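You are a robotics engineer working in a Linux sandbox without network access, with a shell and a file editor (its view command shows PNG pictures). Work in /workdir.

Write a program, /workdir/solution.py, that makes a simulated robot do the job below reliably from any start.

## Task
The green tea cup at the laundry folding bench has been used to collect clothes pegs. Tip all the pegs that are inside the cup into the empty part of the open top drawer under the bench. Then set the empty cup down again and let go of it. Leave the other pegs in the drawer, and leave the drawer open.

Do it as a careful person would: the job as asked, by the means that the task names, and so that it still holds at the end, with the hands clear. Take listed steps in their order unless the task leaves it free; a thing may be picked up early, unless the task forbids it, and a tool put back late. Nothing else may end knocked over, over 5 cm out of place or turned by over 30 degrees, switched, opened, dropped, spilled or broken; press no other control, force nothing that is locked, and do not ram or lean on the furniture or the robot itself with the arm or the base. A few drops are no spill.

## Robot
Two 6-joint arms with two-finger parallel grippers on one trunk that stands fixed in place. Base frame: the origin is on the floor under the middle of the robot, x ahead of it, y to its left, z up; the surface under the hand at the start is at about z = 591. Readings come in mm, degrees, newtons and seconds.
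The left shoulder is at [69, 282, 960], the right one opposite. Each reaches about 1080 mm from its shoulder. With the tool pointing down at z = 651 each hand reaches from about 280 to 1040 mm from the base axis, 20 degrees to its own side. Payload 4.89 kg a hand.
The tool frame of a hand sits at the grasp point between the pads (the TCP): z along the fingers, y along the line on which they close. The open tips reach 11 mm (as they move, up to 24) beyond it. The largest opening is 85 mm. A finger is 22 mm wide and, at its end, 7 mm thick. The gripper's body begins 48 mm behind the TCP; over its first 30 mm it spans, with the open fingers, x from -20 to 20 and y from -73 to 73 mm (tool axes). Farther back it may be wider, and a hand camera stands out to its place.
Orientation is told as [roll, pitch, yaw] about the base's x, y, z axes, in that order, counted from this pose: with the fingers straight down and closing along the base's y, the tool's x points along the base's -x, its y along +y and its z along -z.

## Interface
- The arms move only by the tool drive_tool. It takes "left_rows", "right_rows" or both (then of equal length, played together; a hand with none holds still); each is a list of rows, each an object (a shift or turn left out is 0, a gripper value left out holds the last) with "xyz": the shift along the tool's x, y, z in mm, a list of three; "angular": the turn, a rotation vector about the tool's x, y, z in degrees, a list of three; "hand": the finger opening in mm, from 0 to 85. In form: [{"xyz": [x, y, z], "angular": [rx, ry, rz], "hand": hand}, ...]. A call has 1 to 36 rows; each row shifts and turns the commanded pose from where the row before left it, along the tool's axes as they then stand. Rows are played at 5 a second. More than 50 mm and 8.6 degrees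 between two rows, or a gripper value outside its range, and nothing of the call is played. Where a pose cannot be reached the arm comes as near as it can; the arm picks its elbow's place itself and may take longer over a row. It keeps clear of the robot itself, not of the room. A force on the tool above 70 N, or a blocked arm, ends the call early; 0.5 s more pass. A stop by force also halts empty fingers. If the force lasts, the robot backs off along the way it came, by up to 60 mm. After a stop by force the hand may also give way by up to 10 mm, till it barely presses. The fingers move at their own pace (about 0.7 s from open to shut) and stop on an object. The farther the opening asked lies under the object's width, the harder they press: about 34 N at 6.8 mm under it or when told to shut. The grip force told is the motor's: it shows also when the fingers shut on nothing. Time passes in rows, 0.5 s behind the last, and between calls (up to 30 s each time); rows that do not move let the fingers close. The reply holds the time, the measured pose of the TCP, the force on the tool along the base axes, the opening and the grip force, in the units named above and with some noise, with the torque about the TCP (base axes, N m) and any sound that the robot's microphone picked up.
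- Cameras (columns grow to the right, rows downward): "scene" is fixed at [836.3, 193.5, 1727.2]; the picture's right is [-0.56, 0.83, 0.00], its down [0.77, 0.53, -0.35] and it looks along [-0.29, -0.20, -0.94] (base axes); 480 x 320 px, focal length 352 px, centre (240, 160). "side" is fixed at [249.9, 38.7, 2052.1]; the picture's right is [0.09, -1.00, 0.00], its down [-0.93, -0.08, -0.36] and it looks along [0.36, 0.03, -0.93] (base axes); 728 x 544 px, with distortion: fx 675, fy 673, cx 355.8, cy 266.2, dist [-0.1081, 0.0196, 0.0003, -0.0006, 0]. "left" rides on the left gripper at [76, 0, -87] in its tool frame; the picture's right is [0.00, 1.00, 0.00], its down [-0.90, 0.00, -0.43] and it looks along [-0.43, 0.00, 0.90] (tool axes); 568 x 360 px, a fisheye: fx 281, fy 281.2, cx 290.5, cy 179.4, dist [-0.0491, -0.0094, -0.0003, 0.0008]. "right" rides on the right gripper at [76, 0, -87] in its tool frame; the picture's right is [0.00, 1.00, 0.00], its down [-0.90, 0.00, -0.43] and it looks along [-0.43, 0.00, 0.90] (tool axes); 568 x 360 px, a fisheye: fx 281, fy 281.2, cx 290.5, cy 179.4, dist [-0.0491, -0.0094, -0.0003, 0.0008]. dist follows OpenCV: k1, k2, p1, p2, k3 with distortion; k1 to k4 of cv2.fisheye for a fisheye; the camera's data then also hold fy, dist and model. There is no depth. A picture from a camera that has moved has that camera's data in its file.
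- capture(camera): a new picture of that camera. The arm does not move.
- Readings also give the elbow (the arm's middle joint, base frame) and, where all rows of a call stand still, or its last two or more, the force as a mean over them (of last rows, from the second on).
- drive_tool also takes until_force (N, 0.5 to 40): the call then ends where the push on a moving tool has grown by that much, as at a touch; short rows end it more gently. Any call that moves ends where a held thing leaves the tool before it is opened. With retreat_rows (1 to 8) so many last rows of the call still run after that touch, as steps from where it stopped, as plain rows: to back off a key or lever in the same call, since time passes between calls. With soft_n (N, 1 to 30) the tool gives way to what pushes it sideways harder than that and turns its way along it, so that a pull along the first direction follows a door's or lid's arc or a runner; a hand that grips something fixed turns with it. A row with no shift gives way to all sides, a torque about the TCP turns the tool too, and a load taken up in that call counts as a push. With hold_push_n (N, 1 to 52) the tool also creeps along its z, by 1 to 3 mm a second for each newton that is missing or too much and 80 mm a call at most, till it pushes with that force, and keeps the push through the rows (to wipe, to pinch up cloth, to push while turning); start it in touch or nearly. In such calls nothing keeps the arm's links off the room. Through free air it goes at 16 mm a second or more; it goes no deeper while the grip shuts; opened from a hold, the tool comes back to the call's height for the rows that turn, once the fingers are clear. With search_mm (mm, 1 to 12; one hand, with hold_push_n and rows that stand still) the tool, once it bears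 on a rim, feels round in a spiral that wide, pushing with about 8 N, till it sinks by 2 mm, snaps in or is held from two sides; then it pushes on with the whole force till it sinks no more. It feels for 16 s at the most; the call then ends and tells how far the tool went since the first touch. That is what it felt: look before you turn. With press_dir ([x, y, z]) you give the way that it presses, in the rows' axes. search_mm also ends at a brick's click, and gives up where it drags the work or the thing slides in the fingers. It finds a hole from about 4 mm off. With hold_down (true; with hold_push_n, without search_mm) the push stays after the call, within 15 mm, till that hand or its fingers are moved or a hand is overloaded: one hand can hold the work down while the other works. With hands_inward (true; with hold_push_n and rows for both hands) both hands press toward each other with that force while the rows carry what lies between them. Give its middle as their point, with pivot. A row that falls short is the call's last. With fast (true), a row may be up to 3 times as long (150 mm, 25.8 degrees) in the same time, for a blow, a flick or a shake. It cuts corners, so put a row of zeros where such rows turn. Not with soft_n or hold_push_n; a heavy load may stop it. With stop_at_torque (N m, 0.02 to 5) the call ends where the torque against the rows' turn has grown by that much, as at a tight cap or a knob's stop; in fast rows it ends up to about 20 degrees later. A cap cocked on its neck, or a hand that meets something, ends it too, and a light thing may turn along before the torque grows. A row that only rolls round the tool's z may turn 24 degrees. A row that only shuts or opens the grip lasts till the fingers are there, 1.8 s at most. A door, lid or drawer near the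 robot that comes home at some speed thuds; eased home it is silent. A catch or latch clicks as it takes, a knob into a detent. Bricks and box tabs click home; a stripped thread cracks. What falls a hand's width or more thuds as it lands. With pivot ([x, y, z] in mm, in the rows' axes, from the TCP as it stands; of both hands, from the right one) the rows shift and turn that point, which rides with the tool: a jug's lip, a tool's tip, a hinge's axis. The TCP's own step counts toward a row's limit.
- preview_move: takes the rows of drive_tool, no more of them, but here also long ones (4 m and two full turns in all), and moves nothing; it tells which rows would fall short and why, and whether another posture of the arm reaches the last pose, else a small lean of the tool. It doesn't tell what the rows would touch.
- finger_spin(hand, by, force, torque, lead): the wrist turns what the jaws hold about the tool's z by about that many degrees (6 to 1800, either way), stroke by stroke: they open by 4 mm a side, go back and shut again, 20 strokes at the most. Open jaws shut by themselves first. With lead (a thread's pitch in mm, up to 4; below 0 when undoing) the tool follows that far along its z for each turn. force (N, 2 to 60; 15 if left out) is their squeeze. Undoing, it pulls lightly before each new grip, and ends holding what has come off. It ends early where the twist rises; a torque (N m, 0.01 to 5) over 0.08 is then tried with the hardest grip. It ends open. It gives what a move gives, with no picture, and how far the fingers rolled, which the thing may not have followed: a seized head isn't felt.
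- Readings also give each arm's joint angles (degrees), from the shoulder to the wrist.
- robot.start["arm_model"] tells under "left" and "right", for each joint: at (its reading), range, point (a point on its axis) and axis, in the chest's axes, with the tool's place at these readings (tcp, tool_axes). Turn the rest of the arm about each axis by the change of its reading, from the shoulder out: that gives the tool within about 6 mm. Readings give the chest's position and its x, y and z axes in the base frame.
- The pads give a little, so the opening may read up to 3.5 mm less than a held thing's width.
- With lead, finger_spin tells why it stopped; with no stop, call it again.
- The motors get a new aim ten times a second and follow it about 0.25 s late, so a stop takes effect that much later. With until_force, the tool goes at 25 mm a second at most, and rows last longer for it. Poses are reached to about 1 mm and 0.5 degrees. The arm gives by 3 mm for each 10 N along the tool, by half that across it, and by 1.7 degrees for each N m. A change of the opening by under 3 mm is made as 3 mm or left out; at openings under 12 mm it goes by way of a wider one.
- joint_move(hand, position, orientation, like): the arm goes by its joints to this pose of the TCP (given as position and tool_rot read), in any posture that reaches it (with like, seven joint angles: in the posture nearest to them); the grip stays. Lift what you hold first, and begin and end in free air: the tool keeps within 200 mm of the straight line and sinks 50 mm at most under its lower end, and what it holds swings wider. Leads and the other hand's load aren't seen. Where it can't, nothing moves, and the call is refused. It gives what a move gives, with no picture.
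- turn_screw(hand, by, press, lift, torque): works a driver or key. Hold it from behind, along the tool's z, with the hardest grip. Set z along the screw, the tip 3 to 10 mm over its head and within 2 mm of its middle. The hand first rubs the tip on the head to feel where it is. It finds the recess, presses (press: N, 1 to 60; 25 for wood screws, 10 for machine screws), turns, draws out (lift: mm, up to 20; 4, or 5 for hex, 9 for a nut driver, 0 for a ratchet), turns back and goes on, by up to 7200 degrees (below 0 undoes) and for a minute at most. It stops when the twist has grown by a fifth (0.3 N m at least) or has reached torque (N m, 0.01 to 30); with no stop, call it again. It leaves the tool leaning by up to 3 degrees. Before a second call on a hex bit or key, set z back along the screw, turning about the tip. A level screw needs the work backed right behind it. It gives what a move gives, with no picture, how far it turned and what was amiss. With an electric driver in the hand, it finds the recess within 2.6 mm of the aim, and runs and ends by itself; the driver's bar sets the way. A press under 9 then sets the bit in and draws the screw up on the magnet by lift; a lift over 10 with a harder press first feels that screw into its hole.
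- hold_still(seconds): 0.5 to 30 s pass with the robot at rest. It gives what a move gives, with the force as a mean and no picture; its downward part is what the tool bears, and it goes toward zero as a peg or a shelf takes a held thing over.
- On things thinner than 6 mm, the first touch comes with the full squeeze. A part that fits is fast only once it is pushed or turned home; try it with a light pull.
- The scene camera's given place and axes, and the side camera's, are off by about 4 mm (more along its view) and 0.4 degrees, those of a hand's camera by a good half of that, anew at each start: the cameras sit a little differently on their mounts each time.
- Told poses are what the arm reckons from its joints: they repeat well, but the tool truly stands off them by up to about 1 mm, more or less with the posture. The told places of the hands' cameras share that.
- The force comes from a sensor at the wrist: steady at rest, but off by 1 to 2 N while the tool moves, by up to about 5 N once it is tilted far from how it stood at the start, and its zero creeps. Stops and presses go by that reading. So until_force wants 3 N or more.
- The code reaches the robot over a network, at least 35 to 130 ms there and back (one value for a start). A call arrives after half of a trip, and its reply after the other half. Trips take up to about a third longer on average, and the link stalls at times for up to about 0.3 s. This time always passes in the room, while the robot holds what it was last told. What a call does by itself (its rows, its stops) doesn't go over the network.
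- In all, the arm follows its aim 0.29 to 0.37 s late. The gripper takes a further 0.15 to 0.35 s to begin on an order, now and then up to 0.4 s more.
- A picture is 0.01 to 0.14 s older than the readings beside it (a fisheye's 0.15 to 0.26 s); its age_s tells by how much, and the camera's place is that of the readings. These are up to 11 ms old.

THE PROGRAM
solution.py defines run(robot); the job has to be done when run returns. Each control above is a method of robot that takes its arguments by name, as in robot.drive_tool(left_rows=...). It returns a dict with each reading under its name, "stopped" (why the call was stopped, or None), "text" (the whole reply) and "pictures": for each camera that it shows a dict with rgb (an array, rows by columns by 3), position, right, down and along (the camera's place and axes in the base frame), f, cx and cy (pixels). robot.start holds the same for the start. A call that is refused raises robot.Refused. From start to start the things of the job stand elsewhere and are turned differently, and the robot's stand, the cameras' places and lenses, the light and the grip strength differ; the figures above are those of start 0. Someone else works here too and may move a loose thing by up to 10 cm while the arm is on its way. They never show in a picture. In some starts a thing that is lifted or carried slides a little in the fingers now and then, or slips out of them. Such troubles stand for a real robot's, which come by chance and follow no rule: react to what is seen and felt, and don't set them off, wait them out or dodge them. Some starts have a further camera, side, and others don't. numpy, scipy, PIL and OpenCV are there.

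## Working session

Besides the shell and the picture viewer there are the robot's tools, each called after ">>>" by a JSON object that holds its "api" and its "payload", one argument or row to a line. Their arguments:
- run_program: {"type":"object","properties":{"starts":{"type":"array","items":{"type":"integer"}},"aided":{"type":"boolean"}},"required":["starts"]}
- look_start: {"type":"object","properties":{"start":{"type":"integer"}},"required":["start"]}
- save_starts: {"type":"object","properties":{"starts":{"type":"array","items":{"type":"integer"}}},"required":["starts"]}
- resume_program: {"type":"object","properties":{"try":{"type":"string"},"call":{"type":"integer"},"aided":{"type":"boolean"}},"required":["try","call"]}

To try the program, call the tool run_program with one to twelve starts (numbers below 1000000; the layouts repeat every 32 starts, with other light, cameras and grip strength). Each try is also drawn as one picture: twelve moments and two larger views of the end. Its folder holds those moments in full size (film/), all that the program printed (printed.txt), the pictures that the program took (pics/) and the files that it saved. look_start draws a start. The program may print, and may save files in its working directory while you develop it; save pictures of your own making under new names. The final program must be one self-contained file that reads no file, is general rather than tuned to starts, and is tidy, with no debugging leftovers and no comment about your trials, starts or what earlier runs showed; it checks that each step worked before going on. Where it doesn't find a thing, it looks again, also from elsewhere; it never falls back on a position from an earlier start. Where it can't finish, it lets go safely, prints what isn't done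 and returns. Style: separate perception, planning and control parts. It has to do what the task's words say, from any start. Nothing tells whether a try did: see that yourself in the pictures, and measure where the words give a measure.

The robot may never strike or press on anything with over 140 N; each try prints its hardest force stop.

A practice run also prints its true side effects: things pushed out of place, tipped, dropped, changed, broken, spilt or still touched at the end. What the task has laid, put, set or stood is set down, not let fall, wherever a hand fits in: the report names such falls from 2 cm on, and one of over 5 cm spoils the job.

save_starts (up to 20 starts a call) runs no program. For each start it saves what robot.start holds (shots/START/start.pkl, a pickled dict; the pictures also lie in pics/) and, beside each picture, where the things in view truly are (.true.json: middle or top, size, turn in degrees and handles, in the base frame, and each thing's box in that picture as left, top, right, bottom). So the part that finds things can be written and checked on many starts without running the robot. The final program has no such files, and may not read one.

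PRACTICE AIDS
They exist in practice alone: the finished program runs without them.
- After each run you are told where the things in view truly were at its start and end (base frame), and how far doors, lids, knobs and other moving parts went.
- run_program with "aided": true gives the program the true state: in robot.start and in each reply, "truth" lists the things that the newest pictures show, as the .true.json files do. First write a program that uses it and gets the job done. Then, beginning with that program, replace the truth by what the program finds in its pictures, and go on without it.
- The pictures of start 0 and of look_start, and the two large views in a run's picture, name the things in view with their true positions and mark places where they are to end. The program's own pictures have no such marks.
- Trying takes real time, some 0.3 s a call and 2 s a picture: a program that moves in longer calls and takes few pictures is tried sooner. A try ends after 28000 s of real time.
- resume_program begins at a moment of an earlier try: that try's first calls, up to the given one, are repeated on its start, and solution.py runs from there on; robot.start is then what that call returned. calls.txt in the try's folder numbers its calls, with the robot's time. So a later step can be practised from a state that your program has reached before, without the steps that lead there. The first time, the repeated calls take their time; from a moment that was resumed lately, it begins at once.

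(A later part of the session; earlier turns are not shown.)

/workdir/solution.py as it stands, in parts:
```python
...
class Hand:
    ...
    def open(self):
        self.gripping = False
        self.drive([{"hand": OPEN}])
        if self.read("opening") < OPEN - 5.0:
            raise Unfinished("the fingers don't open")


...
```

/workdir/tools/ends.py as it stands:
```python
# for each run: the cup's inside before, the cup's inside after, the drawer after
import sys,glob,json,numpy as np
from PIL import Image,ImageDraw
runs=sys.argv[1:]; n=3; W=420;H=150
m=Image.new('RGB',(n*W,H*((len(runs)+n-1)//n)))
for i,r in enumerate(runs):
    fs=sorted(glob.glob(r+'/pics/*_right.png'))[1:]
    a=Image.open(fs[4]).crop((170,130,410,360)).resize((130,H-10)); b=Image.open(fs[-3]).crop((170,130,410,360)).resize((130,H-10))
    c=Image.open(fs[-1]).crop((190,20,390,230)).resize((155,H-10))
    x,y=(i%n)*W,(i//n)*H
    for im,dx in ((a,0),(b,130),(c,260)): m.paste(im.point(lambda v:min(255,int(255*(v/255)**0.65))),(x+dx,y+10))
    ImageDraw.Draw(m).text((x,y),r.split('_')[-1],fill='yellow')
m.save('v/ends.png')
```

View /workdir/v/ends.png

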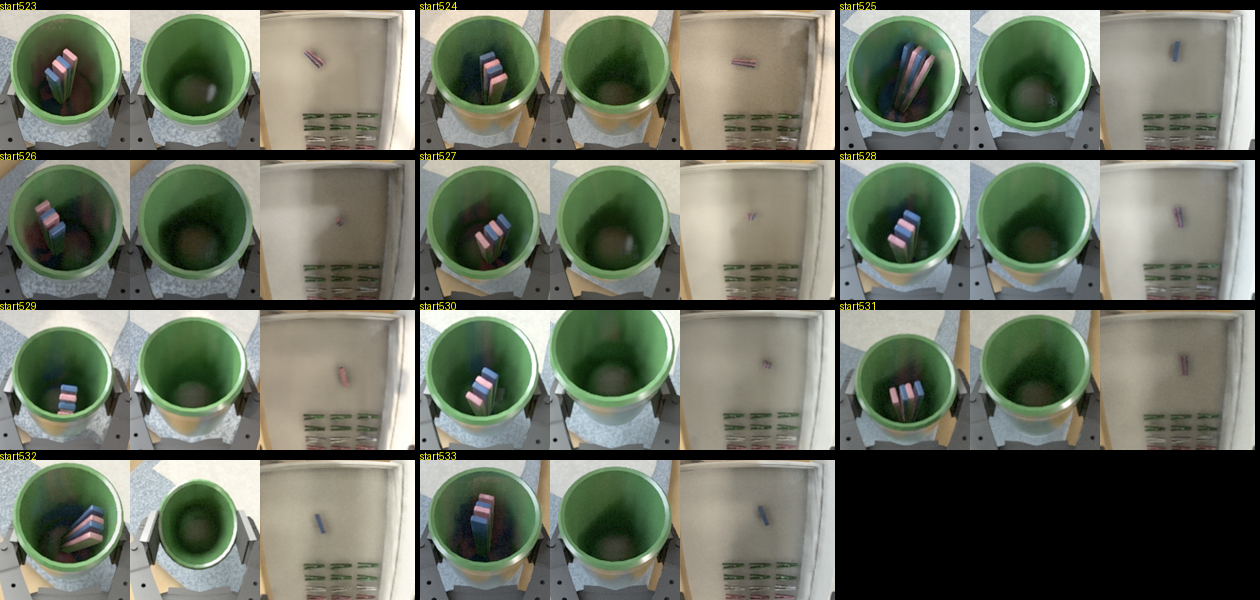

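View /workdir/runs/030_start526/film.png

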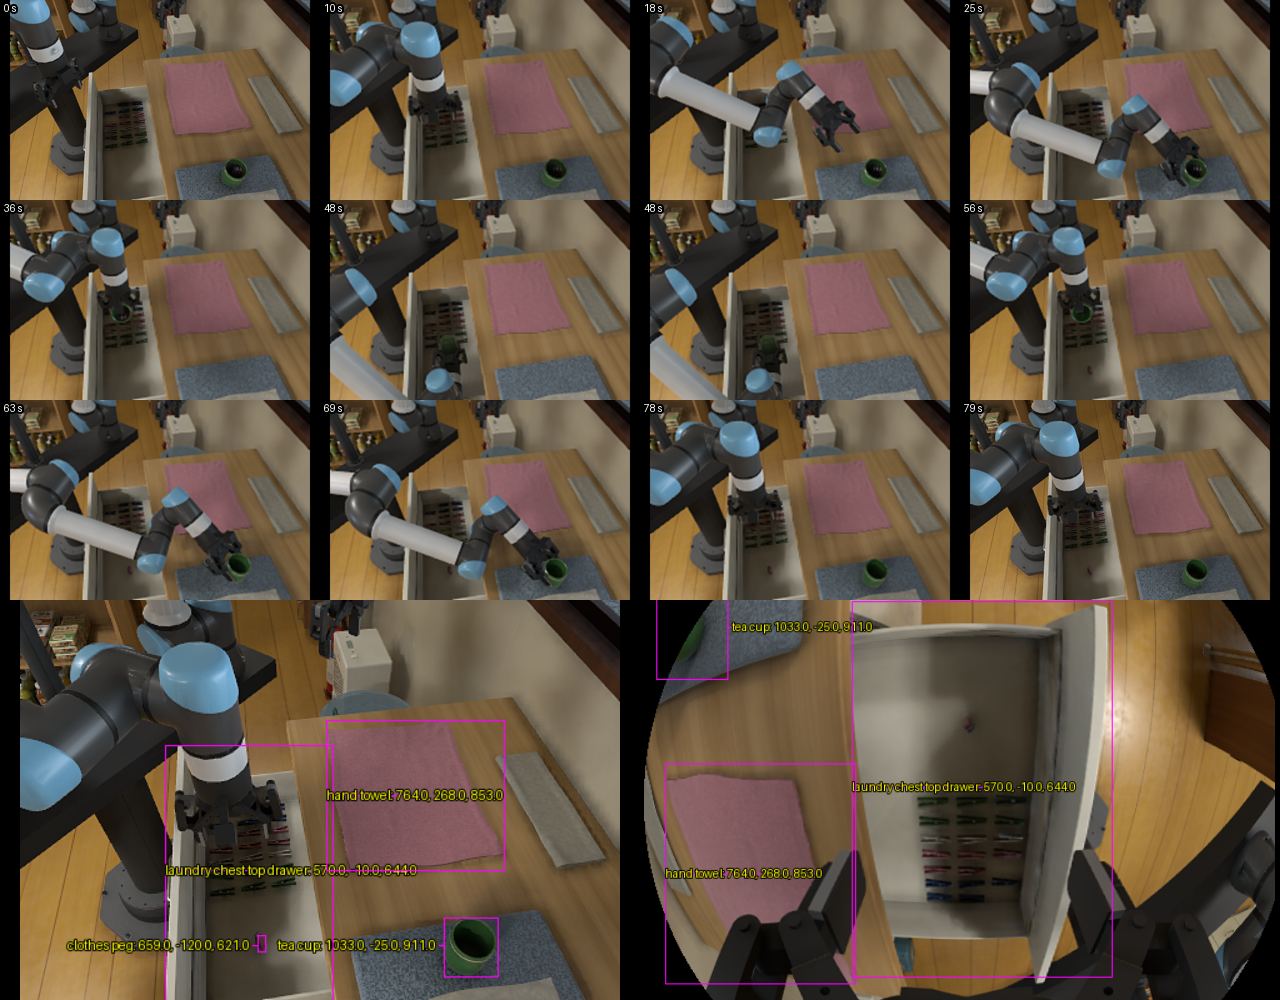

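>>> {"api": "run_program", "payload": {
  "starts": [534,535,536,537,538,539,540,541,542,543]
}}

```text
start 534: the program ran to its end; ended at 71 s after 28 calls; force stops 0; side effects: none; picture: runs/031_start534/film.png
truly, at the start (base frame, mm): tea cup middle [967.0, -54.0, 911.0], turned -11.0 degrees; laundry chest top drawer middle [535.0, -45.0, 644.0], slid to 300.0 (shut 0.0, open 420.0); clothes peg middle [977.0, -56.0, 908.0], turned 71.0 degrees; clothes peg middle [975.0, -61.0, 908.0], turned 71.0 degrees; hand towel middle [729.0, 233.0, 853.0], its own corners [[705.0, 490.0, 854.0], [483.0, 287.0, 853.0], [751.0, -14.0, 854.0], [974.0, 190.0, 854.0]], 100% lying open
truly, at the end (base frame, mm): tea cup middle [968.0, -55.0, 911.0], turned -12.0 degrees; laundry chest top drawer middle [535.0, -45.0, 644.0], slid to 300.0 (shut 0.0, open 420.0); clothes peg middle [664.0, -149.0, 596.0], turned 91.0 degrees; clothes peg middle [664.0, -155.0, 596.0], turned 95.0 degrees; hand towel middle [729.0, 233.0, 853.0], its own corners [[705.0, 490.0, 854.0], [483.0, 287.0, 853.0], [751.0, -14.0, 854.0], [974.0, 190.0, 854.0]], 100% lying open
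truly, parts that move: laundry chest top drawer slides from 0 (shut) to 420 (open) mm: 300 at the start, 300 to 300 on the way, 300 at the end; clothes peg jaw turns from 0 (shut) to 17 (open) degrees: 5.7 at the start, 5.7 to 5.7 on the way, 5.7 at the end; clothes peg jaw turns from 0 (shut) to 17 (open) degrees: 5.6 at the start, 5.6 to 5.6 on the way, 5.6 at the end; iron heat dial turns from 0 (shut) to 270 (open) degrees: 0 at the start, 0 to 0 on the way, 0 at the end; clothes peg jaw turns from 0 (shut) to 17 (open) degrees: 5.7 at the start, 5.7 to 5.7 on the way, 5.7 at the end; clothes peg jaw turns from 0 (shut) to 17 (open) degrees: 5.6 at the start, 5.6 to 5.6 on the way, 5.6 at the end; clothes peg jaw turns from 0 (shut) to 17 (open) degrees: 5.7 at the start, 5.7 to 5.7 on the way, 5.7 at the end; clothes peg jaw turns from 0 (shut) to 17 (open) degrees: 5.6 at the start, 5.6 to 5.6 on the way, 5.6 at the end
Done: the pegs are in the drawer and the empty cup stands on the bench.

start 535: the program ran to its end; ended at 77 s after 30 calls; force stops 0; side effects: none; picture: runs/031_start535/film.png
truly, at the start (base frame, mm): tea cup middle [887.0, -120.0, 911.0], turned 49.0 degrees; laundry chest top drawer middle [535.0, -45.0, 644.0], slid to 300.0 (shut 0.0, open 420.0); clothes peg middle [887.0, -131.0, 908.0], turned 61.0 degrees; hand towel middle [729.0, 233.0, 853.0], its own corners [[705.0, 490.0, 854.0], [483.0, 287.0, 853.0], [751.0, -14.0, 854.0], [974.0, 190.0, 854.0]], 100% lying open
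truly, at the end (base frame, mm): tea cup middle [890.0, -121.0, 911.0], turned 50.0 degrees; laundry chest top drawer middle [535.0, -45.0, 644.0], slid to 300.0 (shut 0.0, open 420.0); clothes peg middle [621.0, -210.0, 596.0], turned 3.0 degrees; clothes peg middle [617.0, -209.0, 596.0], turned 5.0 degrees; hand towel middle [729.0, 233.0, 853.0], its own corners [[705.0, 490.0, 854.0], [483.0, 287.0, 853.0], [751.0, -14.0, 854.0], [974.0, 190.0, 854.0]], 100% lying open
truly, parts that move: laundry chest top drawer slides from 0 (shut) to 420 (open) mm: 300 at the start, 300 to 300 on the way, 300 at the end; clothes peg jaw turns from 0 (shut) to 17 (open) degrees: 5.7 at the start, 5.7 to 5.7 on the way, 5.7 at the end; clothes peg jaw turns from 0 (shut) to 17 (open) degrees: 5.6 at the start, 5.6 to 5.6 on the way, 5.6 at the end; clothes peg jaw turns from 0 (shut) to 17 (open) degrees: -0 at the start, -0 to -0 on the way, -0 at the end; clothes peg jaw turns from 0 (shut) to 17 (open) degrees: 5.5 at the start, 5.5 to 5.5 on the way, 5.5 at the end; clothes peg jaw turns from 0 (shut) to 17 (open) degrees: 5.7 at the start, 5.7 to 5.7 on the way, 5.7 at the end; clothes peg jaw turns from 0 (shut) to 17 (open) degrees: 5.9 at the start, 5.9 to 5.9 on the way, 5.9 at the end; clothes peg jaw turns from 0 (shut) to 17 (open) degrees: 5.7 at the start, 5.7 to 5.7 on the way, 5.7 at the end
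Done: the pegs are in the drawer and the empty cup stands on the bench.

start 536: the program ran to its end; ended at 77 s after 30 calls; force stops 0; side effects: none; picture: runs/031_start536/film.png
truly, at the start (base frame, mm): tea cup middle [981.0, -47.0, 911.0], turned 163.0 degrees; laundry chest top drawer middle [605.0, 25.0, 644.0], slid to 300.0 (shut 0.0, open 420.0); clothes peg middle [984.0, -42.0, 908.0], turned 168.0 degrees; clothes peg middle [989.0, -43.0, 908.0], turned 168.0 degrees; hand towel middle [800.0, 303.0, 853.0], its own corners [[776.0, 561.0, 854.0], [553.0, 358.0, 853.0], [822.0, 57.0, 854.0], [1044.0, 261.0, 854.0]], 100% lying open
truly, at the end (base frame, mm): tea cup middle [982.0, -48.0, 911.0], turned 154.0 degrees; laundry chest top drawer middle [605.0, 25.0, 644.0], slid to 300.0 (shut 0.0, open 420.0); clothes peg middle [733.0, -77.0, 602.0], turned 38.0 degrees; clothes peg middle [732.0, -77.0, 606.0], turned -142.0 degrees; hand towel middle [800.0, 303.0, 853.0], its own corners [[776.0, 561.0, 854.0], [553.0, 358.0, 853.0], [822.0, 57.0, 854.0], [1044.0, 261.0, 854.0]], 100% lying open
truly, parts that move: laundry chest top drawer slides from 0 (shut) to 420 (open) mm: 300 at the start, 300 to 300 on the way, 300 at the end; clothes peg jaw turns from 0 (shut) to 17 (open) degrees: 5.6 at the start, 5.6 to 5.7 on the way, 5.7 at the end; clothes peg jaw turns from 0 (shut) to 17 (open) degrees: 5.6 at the start, 5.6 to 5.6 on the way, 5.6 at the end; clothes peg jaw turns from 0 (shut) to 17 (open) degrees: 5.7 at the start, 5.7 to 5.7 on the way, 5.7 at the end; clothes peg jaw turns from 0 (shut) to 17 (open) degrees: 5.7 at the start, 5.7 to 5.7 on the way, 5.7 at the end; clothes peg jaw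 turns from 0 (shut) to 17 (open) degrees: 5.6 at the start, 5.6 to 5.6 on the way, 5.6 at the end; clothes peg jaw turns from 0 (shut) to 17 (open) degrees: 5.7 at the start, 5.7 to 5.7 on the way, 5.7 at the end; clothes peg jaw turns from 0 (shut) to 17 (open) degrees: 5.6 at the start, 5.6 to 5.6 on the way, 5.6 at the end
Done: the pegs are in the drawer and the empty cup stands on the bench.

start 537: the program ran to its end; ended at 76 s after 29 calls; force stops 0; side effects: none; picture: runs/031_start537/film.png
truly, at the start (base frame, mm): tea cup middle [561.0, -628.0, 911.0], turned -96.0 degrees; laundry chest top drawer middle [346.0, -310.0, 644.0], slid to 300.0 (shut 0.0, open 420.0); clothes peg middle [560.0, -639.0, 908.0], turned -76.0 degrees; clothes peg middle [559.0, -633.0, 908.0], turned -76.0 degrees; clothes peg jaw middle [561.0, -642.0, 908.0], turned to 5.7 degrees (shut 0.0, open 17.0); clothes peg jaw middle [562.0, -647.0, 908.0], turned to 5.6 degrees (shut 0.0, open 17.0)
truly, at the end (base frame, mm): tea cup middle [561.0, -627.0, 911.0], turned -100.0 degrees; laundry chest top drawer middle [346.0, -310.0, 644.0], slid to 300.0 (shut 0.0, open 420.0); clothes peg middle [340.0, -503.0, 596.0], turned -88.0 degrees; clothes peg middle [340.0, -503.0, 593.0], turned -88.0 degrees; clothes peg jaw middle [340.0, -504.0, 605.0], turned to 5.5 degrees (shut 0.0, open 17.0); clothes peg jaw middle [340.0, -503.0, 602.0], turned to 5.7 degrees (shut 0.0, open 17.0)
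truly, parts that move: laundry chest top drawer slides from 0 (shut) to 420 (open) mm: 300 at the start, 300 to 300 on the way, 300 at the end; clothes peg jaw turns from 0 (shut) to 17 (open) degrees: 5.7 at the start, 5.7 to 5.7 on the way, 5.7 at the end; clothes peg jaw turns from 0 (shut) to 17 (open) degrees: 5.6 at the start, 5.6 to 5.6 on the way, 5.6 at the end; clothes peg jaw turns from 0 (shut) to 17 (open) degrees: 5.7 at the start, 5.7 to 5.7 on the way, 5.7 at the end; clothes peg jaw turns from 0 (shut) to 17 (open) degrees: 5.6 at the start, 5.6 to 5.6 on the way, 5.6 at the end; clothes peg jaw turns from 0 (shut) to 17 (open) degrees: 5.7 at the start, 5.7 to 5.7 on the way, 5.7 at the end; clothes peg jaw turns from 0 (shut) to 17 (open) degrees: 5.6 at the start, 5.6 to 5.6 on the way, 5.6 at the end; clothes peg jaw turns from 0 (shut) to 17 (open) degrees: 5.7 at the start, 5.7 to 5.7 on the way, 5.7 at the end
Done: the pegs are in the drawer and the empty cup stands on the bench.

start 538: the program ran to its end; ended at 73 s after 29 calls; force stops 0; side effects: none; picture: runs/031_start538/film.png
truly, at the start (base frame, mm): tea cup middle [989.0, -61.0, 911.0], turned 52.0 degrees; laundry chest top drawer middle [535.0, -45.0, 644.0], slid to 300.0 (shut 0.0, open 420.0); clothes peg middle [990.0, -72.0, 909.0], turned 71.0 degrees; clothes peg middle [988.0, -76.0, 907.0], turned 71.0 degrees; hand towel middle [729.0, 233.0, 853.0], its own corners [[705.0, 490.0, 854.0], [483.0, 287.0, 853.0], [751.0, -14.0, 854.0], [974.0, 190.0, 854.0]], 100% lying open
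truly, at the end (base frame, mm): tea cup middle [990.0, -62.0, 911.0], turned 51.0 degrees; laundry chest top drawer middle [535.0, -45.0, 644.0], slid to 300.0 (shut 0.0, open 420.0); clothes peg middle [610.0, -144.0, 596.0], turned 65.0 degrees; clothes peg middle [608.0, -148.0, 596.0], turned 63.0 degrees; hand towel middle [729.0, 233.0, 853.0], its own corners [[705.0, 490.0, 854.0], [483.0, 287.0, 853.0], [751.0, -14.0, 854.0], [974.0, 190.0, 854.0]], 100% lying open
truly, parts that move: laundry chest top drawer slides from 0 (shut) to 420 (open) mm: 300 at the start, 300 to 300 on the way, 300 at the end; clothes peg jaw turns from 0 (shut) to 17 (open) degrees: 5.7 at the start, 5.7 to 5.7 on the way, 5.7 at the end; clothes peg jaw turns from 0 (shut) to 17 (open) degrees: 5.6 at the start, 5.6 to 5.6 on the way, 5.6 at the end; iron heat dial turns from 0 (shut) to 270 (open) degrees: 0 at the start, 0 to 0 on the way, 0 at the end; clothes peg jaw turns from 0 (shut) to 17 (open) degrees: 5.7 at the start, 5.7 to 5.7 on the way, 5.7 at the end; clothes peg jaw turns from 0 (shut) to 17 (open) degrees: 5.6 at the start, 5.6 to 5.6 on the way, 5.6 at the end; clothes peg jaw turns from 0 (shut) to 17 (open) degrees: 5.7 at the start, 5.7 to 5.7 on the way, 5.7 at the end; clothes peg jaw turns from 0 (shut) to 17 (open) degrees: 5.7 at the start, 5.7 to 5.7 on the way, 5.7 at the end
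Done: the pegs are in the drawer and the empty cup stands on the bench.

start 539: the program ran to its end; ended at 74 s after 30 calls; force stops 0; side effects: none; picture: runs/031_start539/film.png
truly, at the start (base frame, mm): tea cup middle [985.0, -80.0, 911.0], turned -58.0 degrees; laundry chest top drawer middle [570.0, -10.0, 644.0], slid to 300.0 (shut 0.0, open 420.0); clothes peg middle [971.0, -84.0, 908.0], turned -44.0 degrees; hand towel middle [764.0, 268.0, 853.0], its own corners [[740.0, 526.0, 854.0], [518.0, 322.0, 853.0], [787.0, 22.0, 854.0], [1009.0, 225.0, 854.0]], 100% lying open
truly, at the end (base frame, mm): tea cup middle [988.0, -83.0, 911.0], turned -68.0 degrees; laundry chest top drawer middle [570.0, -10.0, 644.0], slid to 300.0 (shut 0.0, open 420.0); clothes peg middle [713.0, -138.0, 596.0], turned -124.0 degrees; clothes peg middle [717.0, -133.0, 596.0], turned -128.0 degrees; hand towel middle [764.0, 268.0, 853.0], its own corners [[740.0, 526.0, 854.0], [518.0, 322.0, 853.0], [787.0, 22.0, 854.0], [1009.0, 225.0, 854.0]], 100% lying open
truly, parts that move: laundry chest top drawer slides from 0 (shut) to 420 (open) mm: 300 at the start, 300 to 300 on the way, 300 at the end; clothes peg jaw turns from 0 (shut) to 17 (open) degrees: 5.7 at the start, 5.7 to 5.7 on the way, 5.7 at the end; clothes peg jaw turns from 0 (shut) to 17 (open) degrees: 5.6 at the start, 5.6 to 5.6 on the way, 5.6 at the end; clothes peg jaw turns from 0 (shut) to 17 (open) degrees: 5.7 at the start, 5.7 to 5.7 on the way, 5.7 at the end; clothes peg jaw turns from 0 (shut) to 17 (open) degrees: 5.6 at the start, 5.6 to 5.6 on the way, 5.6 at the end; clothes peg jaw turns from 0 (shut) to 17 (open) degrees: 5.7 at the start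, 5.7 to 5.7 on the way, 5.7 at the end; clothes peg jaw turns from 0 (shut) to 17 (open) degrees: 5.6 at the start, 5.6 to 5.6 on the way, 5.6 at the end; clothes peg jaw turns from 0 (shut) to 17 (open) degrees: 5.7 at the start, 5.7 to 5.7 on the way, 5.7 at the end
Done: the pegs are in the drawer and the empty cup stands on the bench.

start 540: the program ran to its end; ended at 136 s after 38 calls; force stops 0; side effects: none; picture: runs/031_start540/film.png
truly, at the start (base frame, mm): tea cup middle [1010.0, 62.0, 911.0], turned -124.0 degrees; laundry chest top drawer middle [570.0, 61.0, 644.0], slid to 300.0 (shut 0.0, open 420.0); clothes peg middle [1009.0, 73.0, 908.0], turned -112.0 degrees; clothes peg middle [1010.0, 78.0, 907.0], turned -112.0 degrees; hand towel middle [764.0, 339.0, 853.0], its own corners [[740.0, 596.0, 854.0], [518.0, 393.0, 853.0], [787.0, 92.0, 854.0], [1009.0, 296.0, 854.0]], 100% lying open
truly, at the end (base frame, mm): tea cup middle [1012.0, 64.0, 911.0], turned -136.0 degrees; laundry chest top drawer middle [570.0, 61.0, 644.0], slid to 300.0 (shut 0.0, open 420.0); clothes peg middle [713.0, -64.0, 602.0], turned -27.0 degrees; clothes peg middle [712.0, -63.0, 606.0], turned 153.0 degrees; hand towel middle [764.0, 339.0, 853.0], its own corners [[740.0, 596.0, 854.0], [518.0, 393.0, 853.0], [787.0, 92.0, 854.0], [1009.0, 296.0, 854.0]], 100% lying open
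truly, parts that move: laundry chest top drawer slides from 0 (shut) to 420 (open) mm: 300 at the start, 300 to 300 on the way, 300 at the end; clothes peg jaw turns from 0 (shut) to 17 (open) degrees: 5.6 at the start, 5.6 to 5.6 on the way, 5.6 at the end; clothes peg jaw turns from 0 (shut) to 17 (open) degrees: 5.7 at the start, 5.7 to 5.7 on the way, 5.7 at the end; iron heat dial turns from 0 (shut) to 270 (open) degrees: 0 at the start, 0 to 0 on the way, 0 at the end; clothes peg jaw turns from 0 (shut) to 17 (open) degrees: 5.6 at the start, 5.6 to 5.6 on the way, 5.6 at the end; clothes peg jaw turns from 0 (shut) to 17 (open) degrees: 5.7 at the start, 5.7 to 5.7 on the way, 5.7 at the end; clothes peg jaw turns from 0 (shut) to 17 (open) degrees: 5.5 at the start, 5.5 to 5.5 on the way, 5.5 at the end; clothes peg jaw turns from 0 (shut) to 17 (open) degrees: 5.7 at the start, 5.7 to 5.7 on the way, 5.7 at the end
Done: the pegs are in the drawer and the empty cup stands on the bench.

start 541: the program ran to its end; ended at 76 s after 30 calls; force stops 0; side effects: none; picture: runs/031_start541/film.png
truly, at the start (base frame, mm): tea cup middle [1008.0, -48.0, 911.0], turned 176.0 degrees; laundry chest top drawer middle [605.0, 25.0, 644.0], slid to 300.0 (shut 0.0, open 420.0); clothes peg middle [1012.0, -38.0, 908.0], turned -132.0 degrees; clothes peg middle [1016.0, -34.0, 908.0], turned -132.0 degrees; hand towel middle [800.0, 303.0, 853.0], its own corners [[776.0, 561.0, 854.0], [553.0, 358.0, 853.0], [822.0, 57.0, 854.0], [1044.0, 261.0, 854.0]], 100% lying open
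truly, at the end (base frame, mm): tea cup middle [1011.0, -49.0, 911.0], turned 175.0 degrees; laundry chest top drawer middle [605.0, 25.0, 644.0], slid to 300.0 (shut 0.0, open 420.0); clothes peg middle [718.0, -120.0, 602.0], turned -57.0 degrees; clothes peg middle [718.0, -120.0, 606.0], turned 124.0 degrees; hand towel middle [800.0, 303.0, 853.0], its own corners [[776.0, 561.0, 854.0], [553.0, 358.0, 853.0], [822.0, 57.0, 854.0], [1044.0, 261.0, 854.0]], 100% lying open
truly, parts that move: laundry chest top drawer slides from 0 (shut) to 420 (open) mm: 300 at the start, 300 to 300 on the way, 300 at the end; clothes peg jaw turns from 0 (shut) to 17 (open) degrees: 5.6 at the start, 5.6 to 5.6 on the way, 5.6 at the end; clothes peg jaw turns from 0 (shut) to 17 (open) degrees: 5.7 at the start, 5.7 to 5.7 on the way, 5.7 at the end; clothes peg jaw turns from 0 (shut) to 17 (open) degrees: 5.6 at the start, 5.6 to 5.6 on the way, 5.6 at the end; clothes peg jaw turns from 0 (shut) to 17 (open) degrees: 5.7 at the start, 5.7 to 5.7 on the way, 5.7 at the end; clothes peg jaw turns from 0 (shut) to 17 (open) degrees: 5.6 at the start, 5.6 to 5.6 on the way, 5.6 at the end; clothes peg jaw turns from 0 (shut) to 17 (open) degrees: 5.7 at the start, 5.7 to 5.7 on the way, 5.7 at the end; clothes peg jaw turns from 0 (shut) to 17 (open) degrees: 5.7 at the start, 5.7 to 5.7 on the way, 5.7 at the end
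Done: the pegs are in the drawer and the empty cup stands on the bench.

start 542: the program ran to its end; ended at 73 s after 29 calls; force stops 0; side effects: none; picture: runs/031_start542/film.png
truly, at the start (base frame, mm): tea cup middle [981.0, -79.0, 911.0], turned -64.0 degrees; laundry chest top drawer middle [570.0, -10.0, 644.0], slid to 300.0 (shut 0.0, open 420.0); clothes peg middle [986.0, -71.0, 908.0], turned -61.0 degrees; clothes peg middle [983.0, -67.0, 908.0], turned -60.0 degrees; hand towel middle [764.0, 268.0, 853.0], its own corners [[740.0, 526.0, 854.0], [518.0, 322.0, 853.0], [787.0, 22.0, 854.0], [1009.0, 225.0, 854.0]], 100% lying open
truly, at the end (base frame, mm): tea cup middle [984.0, -81.0, 911.0], turned -65.0 degrees; laundry chest top drawer middle [570.0, -10.0, 644.0], slid to 300.0 (shut 0.0, open 420.0); clothes peg middle [693.0, -161.0, 602.0], turned -30.0 degrees; clothes peg middle [692.0, -161.0, 605.0], turned 76.0 degrees; hand towel middle [764.0, 268.0, 853.0], its own corners [[740.0, 526.0, 854.0], [518.0, 322.0, 853.0], [787.0, 22.0, 854.0], [1009.0, 225.0, 854.0]], 100% lying open
truly, parts that move: laundry chest top drawer slides from 0 (shut) to 420 (open) mm: 300 at the start, 300 to 300 on the way, 300 at the end; clothes peg jaw turns from 0 (shut) to 17 (open) degrees: 5.9 at the start, 5.7 to 5.9 on the way, 5.7 at the end; clothes peg jaw turns from 0 (shut) to 17 (open) degrees: 5.6 at the start, 5.6 to 5.6 on the way, 5.6 at the end; clothes peg jaw turns from 0 (shut) to 17 (open) degrees: 5.7 at the start, 5.7 to 5.7 on the way, 5.7 at the end; clothes peg jaw turns from 0 (shut) to 17 (open) degrees: 5.6 at the start, 5.6 to 5.6 on the way, 5.6 at the end; clothes peg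 jaw turns from 0 (shut) to 17 (open) degrees: 5.7 at the start, 5.7 to 5.7 on the way, 5.7 at the end; clothes peg jaw turns from 0 (shut) to 17 (open) degrees: 5.6 at the start, 5.6 to 5.6 on the way, 5.6 at the end; clothes peg jaw turns from 0 (shut) to 17 (open) degrees: -0 at the start, -0 to -0 on the way, -0 at the end
Done: the pegs are in the drawer and the empty cup stands on the bench.

start 543: the program ran to its end; ended at 77 s after 30 calls; force stops 0; side effects: none; picture: runs/031_start543/film.png
truly, at the start (base frame, mm): tea cup middle [933.0, -81.0, 911.0], turned -98.0 degrees; laundry chest top drawer middle [570.0, -10.0, 644.0], slid to 300.0 (shut 0.0, open 420.0); hand towel middle [764.0, 268.0, 853.0], its own corners [[740.0, 526.0, 854.0], [518.0, 322.0, 853.0], [787.0, 22.0, 854.0], [1009.0, 225.0, 854.0]], 100% lying open
truly, at the end (base frame, mm): tea cup middle [934.0, -80.0, 911.0], turned -100.0 degrees; laundry chest top drawer middle [570.0, -10.0, 644.0], slid to 300.0 (shut 0.0, open 420.0); hand towel middle [764.0, 268.0, 853.0], its own corners [[740.0, 526.0, 854.0], [518.0, 322.0, 853.0], [787.0, 22.0, 854.0], [1009.0, 225.0, 854.0]], 100% lying open; clothes peg jaw middle [678.0, -132.0, 605.0], turned to 5.5 degrees (shut 0.0, open 17.0)
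truly, parts that move: laundry chest top drawer slides from 0 (shut) to 420 (open) mm: 300 at the start, 300 to 300 on the way, 300 at the end; clothes peg jaw turns from 0 (shut) to 17 (open) degrees: 5.6 at the start, 5.5 to 5.6 on the way, 5.5 at the end; clothes peg jaw turns from 0 (shut) to 17 (open) degrees: 5.7 at the start, 5.7 to 5.7 on the way, 5.7 at the end; clothes peg jaw turns from 0 (shut) to 17 (open) degrees: 5.6 at the start, 5.6 to 5.6 on the way, 5.6 at the end; clothes peg jaw turns from 0 (shut) to 17 (open) degrees: 5.6 at the start, 5.6 to 5.6 on the way, 5.6 at the end; clothes peg jaw turns from 0 (shut) to 17 (open) degrees: 5.7 at the start, 5.7 to 5.7 on the way, 5.7 at the end; clothes peg jaw turns from 0 (shut) to 17 (open) degrees: 5.7 at the start, 5.7 to 5.7 on the way, 5.7 at the end; clothes peg jaw turns from 0 (shut) to 17 (open) degrees: 5.6 at the start, 5.6 to 5.6 on the way, 5.6 at the end
Done: the pegs are in the drawer and the empty cup stands on the bench.
```

```bash
cd /workdir && python3 tools/ends.py runs/031_* && for r in runs/030_start529 runs/030_start531 runs/031_start540; do echo == $r; cut -c1-140 $r/calls.txt; done; md5sum solution.py runs/03[01]_*/solution.py runs/029_*/solution.py | cut -d' ' -f1 | sort | uniq -c
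```

```text
== runs/030_start529
1 8.7 s drive_tool
2 8.8 s capture
3 18.4 s drive_tool
4 18.5 s capture
5 21.9 s drive_tool
6 22.0 s capture
7 24.6 s drive_tool
8 24.6 s capture
9 26.9 s drive_tool
10 28.8 s drive_tool
11 28.9 s capture
12 30.3 s drive_tool
13 32.7 s drive_tool
14 33.7 s hold_still
15 35.0 s drive_tool
16 38.0 s drive_tool
17 38.0 s capture
18 41.5 s drive_tool
19 41.5 s capture
20 45.1 s drive_tool
21 45.1 s capture
22 47.8 s drive_tool
23 47.8 s capture
24 50.1 s drive_tool
25 52.0 s drive_tool
26 52.1 s capture
27 57.5 s drive_tool
28 57.5 s capture
29 61.6 s drive_tool
30 69.5 s drive_tool
31 70.9 s drive_tool
32 70.9 s capture
33 77.9 s drive_tool
34 78.0 s capture
35 83.6 s drive_tool
36 83.7 s capture
37 85.3 s drive_tool
38 87.8 s drive_tool
39 88.8 s hold_still
40 90.5 s drive_tool
41 93.4 s drive_tool
42 93.5 s capture
43 101.6 s drive_tool
44 101.6 s capture
== runs/030_start531
1 10.4 s drive_tool
2 11.5 s drive_tool
3 11.5 s capture
4 19.0 s drive_tool
5 19.0 s capture
6 22.5 s drive_tool
7 22.5 s capture
8 25.1 s drive_tool
9 25.1 s capture
10 27.1 s drive_tool
11 29.0 s drive_tool
12 29.0 s capture
13 30.4 s drive_tool
14 32.7 s drive_tool
15 33.7 s hold_still
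16 35.2 s drive_tool
17 38.1 s drive_tool
18 38.1 s capture
19 41.2 s drive_tool
20 41.3 s capture
21 44.8 s drive_tool
22 44.8 s capture
23 47.6 s drive_tool
24 47.6 s capture
25 49.6 s drive_tool
26 51.4 s drive_tool
27 51.5 s capture
28 56.4 s drive_tool
29 56.5 s capture
30 61.6 s drive_tool
31 61.6 s capture
32 63.2 s drive_tool
33 65.5 s drive_tool
34 66.6 s hold_still
35 67.9 s drive_tool
36 70.8 s drive_tool
37 70.8 s capture
38 74.6 s drive_tool
39 74.6 s capture
40 78.3 s drive_tool
41 78.3 s capture
42 81.1 s drive_tool
43 81.1 s capture
44 83.3 s drive_tool
45 85.2 s drive_tool
46 85.2 s capture
47 90.2 s drive_tool
48 90.2 s capture
49 94.2 s drive_tool
50 102.1 s drive_tool
51 103.6 s drive_tool
52 103.6 s capture
53 110.6 s drive_tool
54 110.7 s capture
55 115.8 s drive_tool
56 115.8 s capture
57 117.4 s drive_tool
58 119.8 s drive_tool
59 120.8 s hold_still
60 122.1 s drive_tool
61 125.0 s drive_tool
62 125.0 s capture
63 131.0 s drive_tool
64 131.1 s capture
== runs/031_start540
1 10.1 s drive_tool
2 11.0 s drive_tool
3 11.1 s capture
4 18.1 s drive_tool
5 18.2 s capture
6 27.1 s drive_tool
7 35.0 s drive_tool
8 38.7 s drive_tool
9 38.8 s capture
10 41.4 s drive_tool
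11 41.5 s capture
12 43.5 s drive_tool
13 45.4 s drive_tool
14 45.5 s capture
15 53.4 s drive_tool
16 61.3 s drive_tool
17 66.6 s drive_tool
18 66.7 s capture
19 71.0 s drive_tool
20 78.9 s drive_tool
21 80.4 s drive_tool
22 80.5 s capture
23 87.7 s drive_tool
24 87.8 s capture
25 95.8 s drive_tool
26 103.7 s drive_tool
27 109.2 s drive_tool
28 109.3 s capture
29 110.8 s drive_tool
30 113.1 s drive_tool
31 114.3 s hold_still
32 115.5 s drive_tool
33 118.4 s drive_tool
34 118.6 s capture
35 126.6 s drive_tool
36 134.5 s drive_tool
37 135.6 s drive_tool
38 135.8 s capture
     33 e4475274481f28ffe1bdb95a803d64d1
```

View /workdir/v/ends.png

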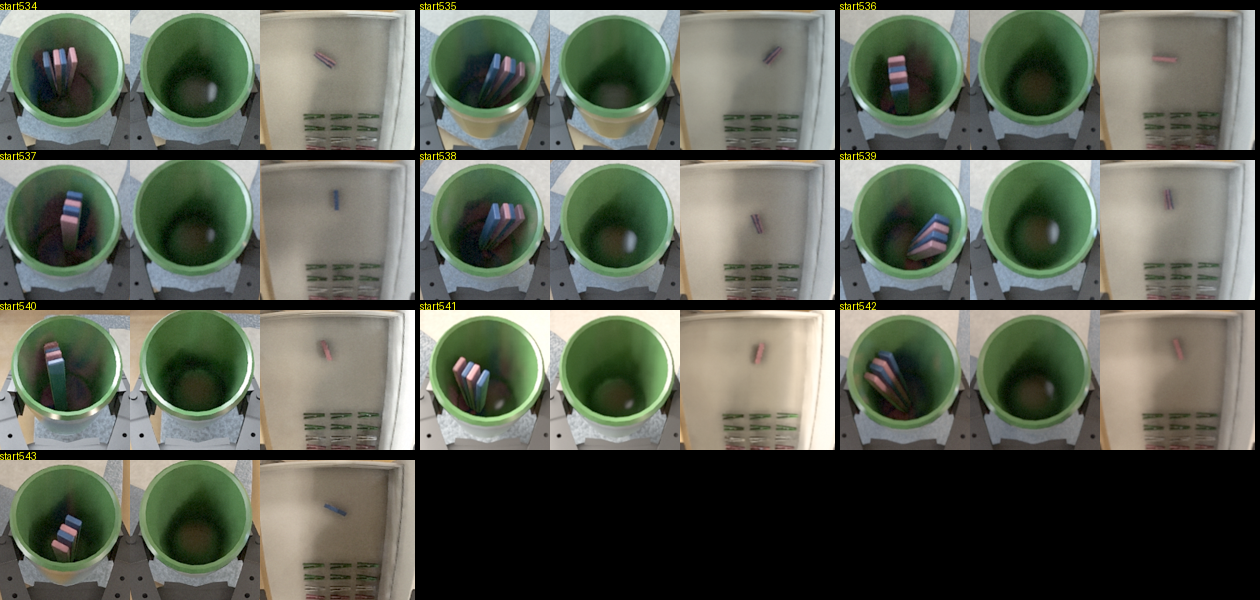

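View /workdir/runs/031_start540/film.png

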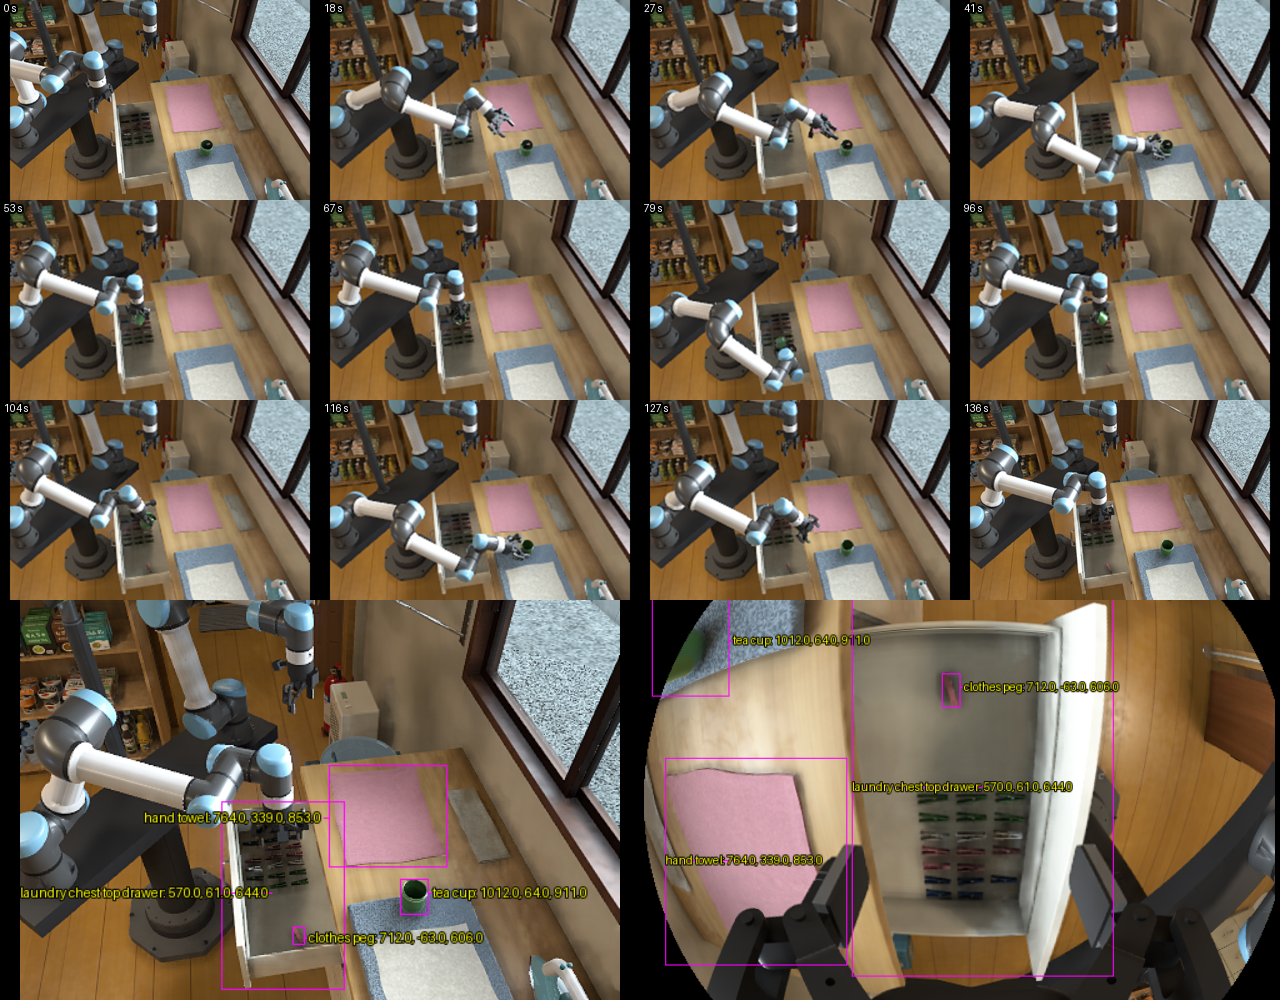

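View /workdir/runs/030_start531/film.png

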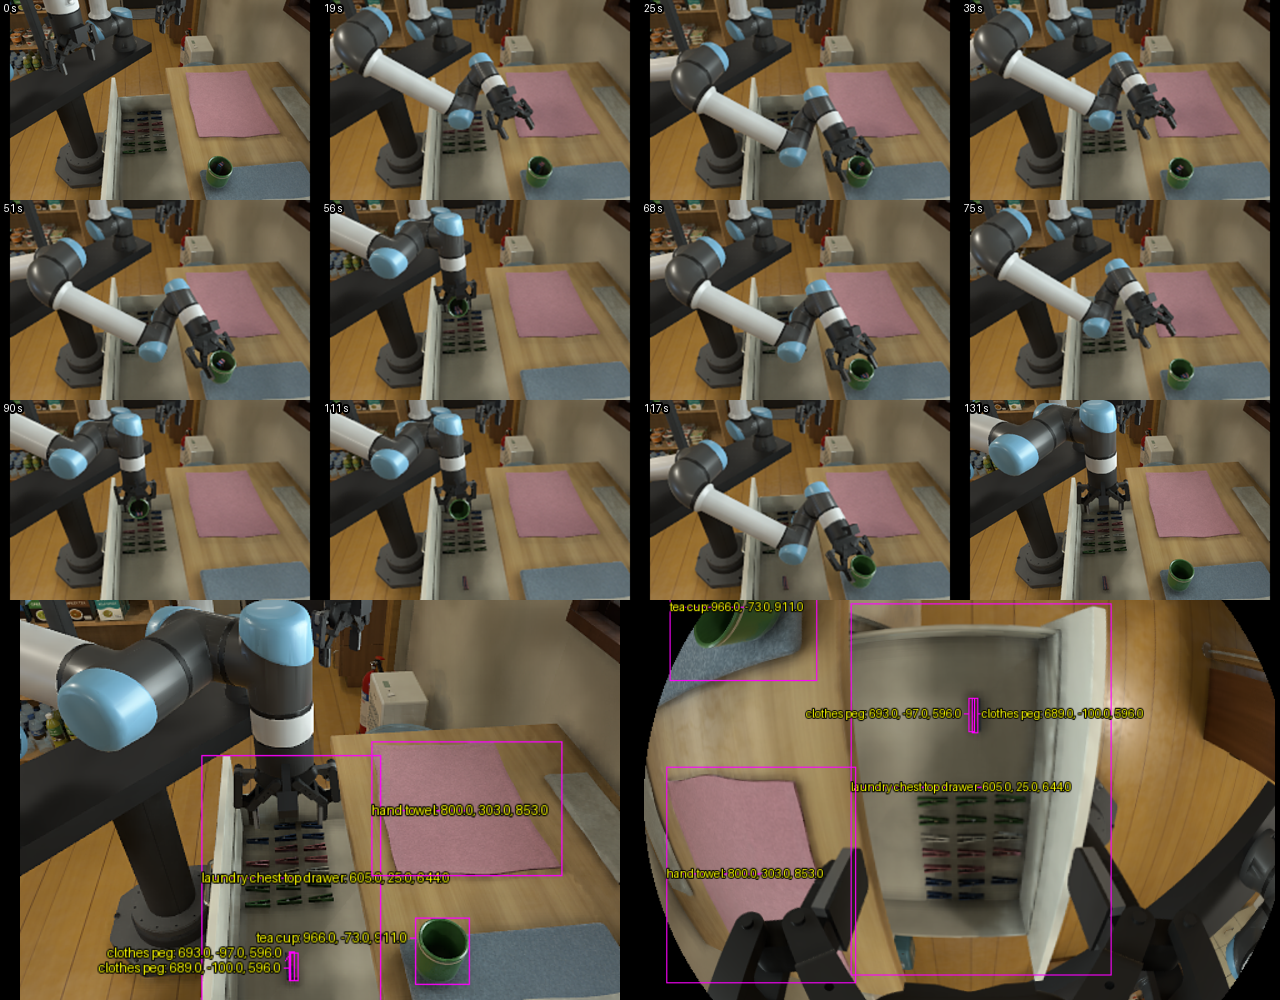

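```bash
cd /workdir && python3 - <<'E'
import glob
from PIL import Image,ImageDraw
rs=['runs/030_start529','runs/030_start531','runs/030_start532']
W,H=140,140
rows=[sorted(glob.glob(r+'/pics/*_right.png'))[4:] for r in rs]
n=10
tot=sum((len(f)+n-1)//n for f in rows)
m=Image.new('RGB',(n*W,tot*H)); y=0
for r,fs in zip(rs,rows):
    for i,f in enumerate(fs):
        im=Image.open(f).crop((170,130,410,360)).resize((W,H-10)).point(lambda v:min(255,int(255*(v/255)**0.65)))
        m.paste(im,((i%n)*W,y+(i//n)*H+10)); ImageDraw.Draw(m).text(((i%n)*W,y+(i//n)*H),r[-3:]+' '+f.split('/')[-1][:3],fill='yellow')
    y+=((len(fs)+n-1)//n)*H
m.save('v/regrips.png')
E
grep -n "open(\|np.load\|truth\|imwrite\|\.save(" solution.py; grep -n "^import\|^from\|^# ==\|^# --\|^def run\|print(" solution.py
```

```text
959:    def open(self):
1193:        self.hand.open()
1216:                self.hand.open()
1232:                self.hand.open()
7:import itertools
8:from contextlib import suppress
9:from dataclasses import astuple, dataclass
11:import cv2
12:import numpy as np
13:from scipy import ndimage
14:from scipy.spatial.transform import Rotation
42:# ---------------------------------------------------------------- geometry
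150:# ---------------------------------------------------------------- perception
493:# ---------------------------------------------------------------- planning
859:# ---------------------------------------------------------------- control
966:# ---------------------------------------------------------------- the job
1236:def run(robot):
1240:        print("Done: the pegs are in the drawer and the empty cup stands on the bench.")
1243:        print(f"Not done: {reason}.",
```

View /workdir/v/regrips.png

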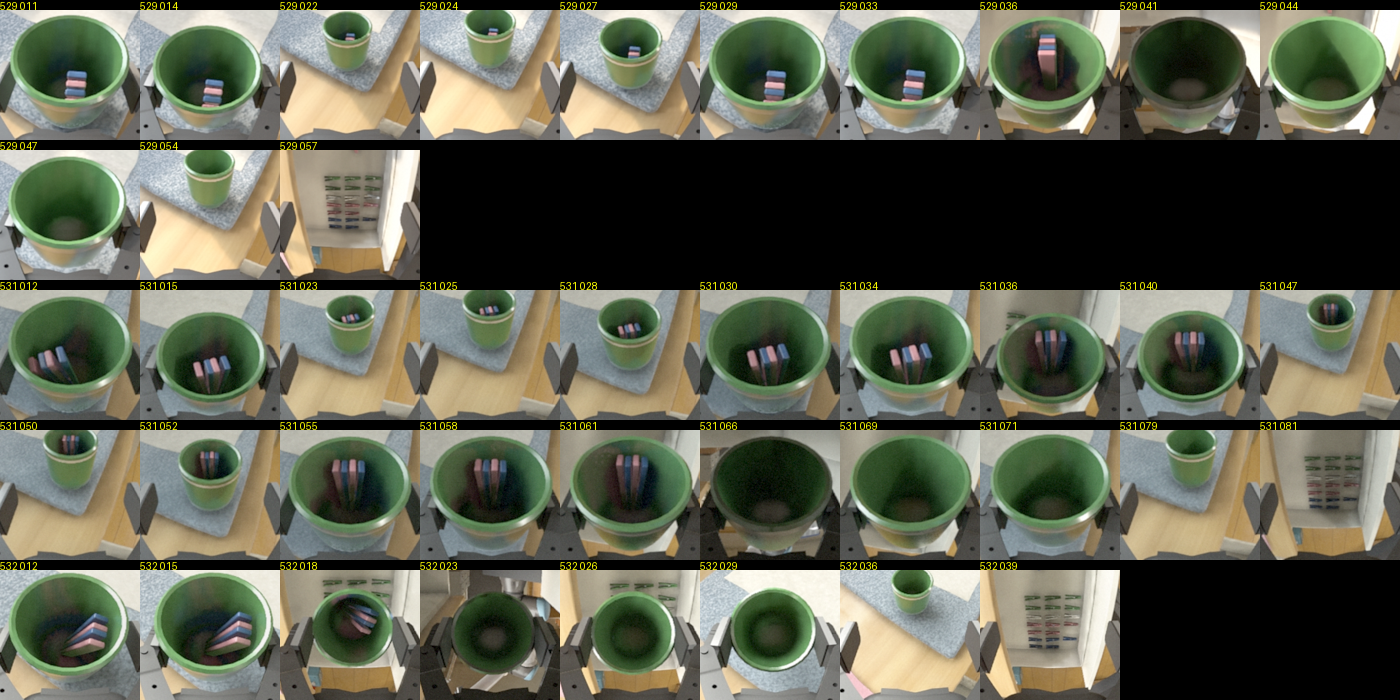

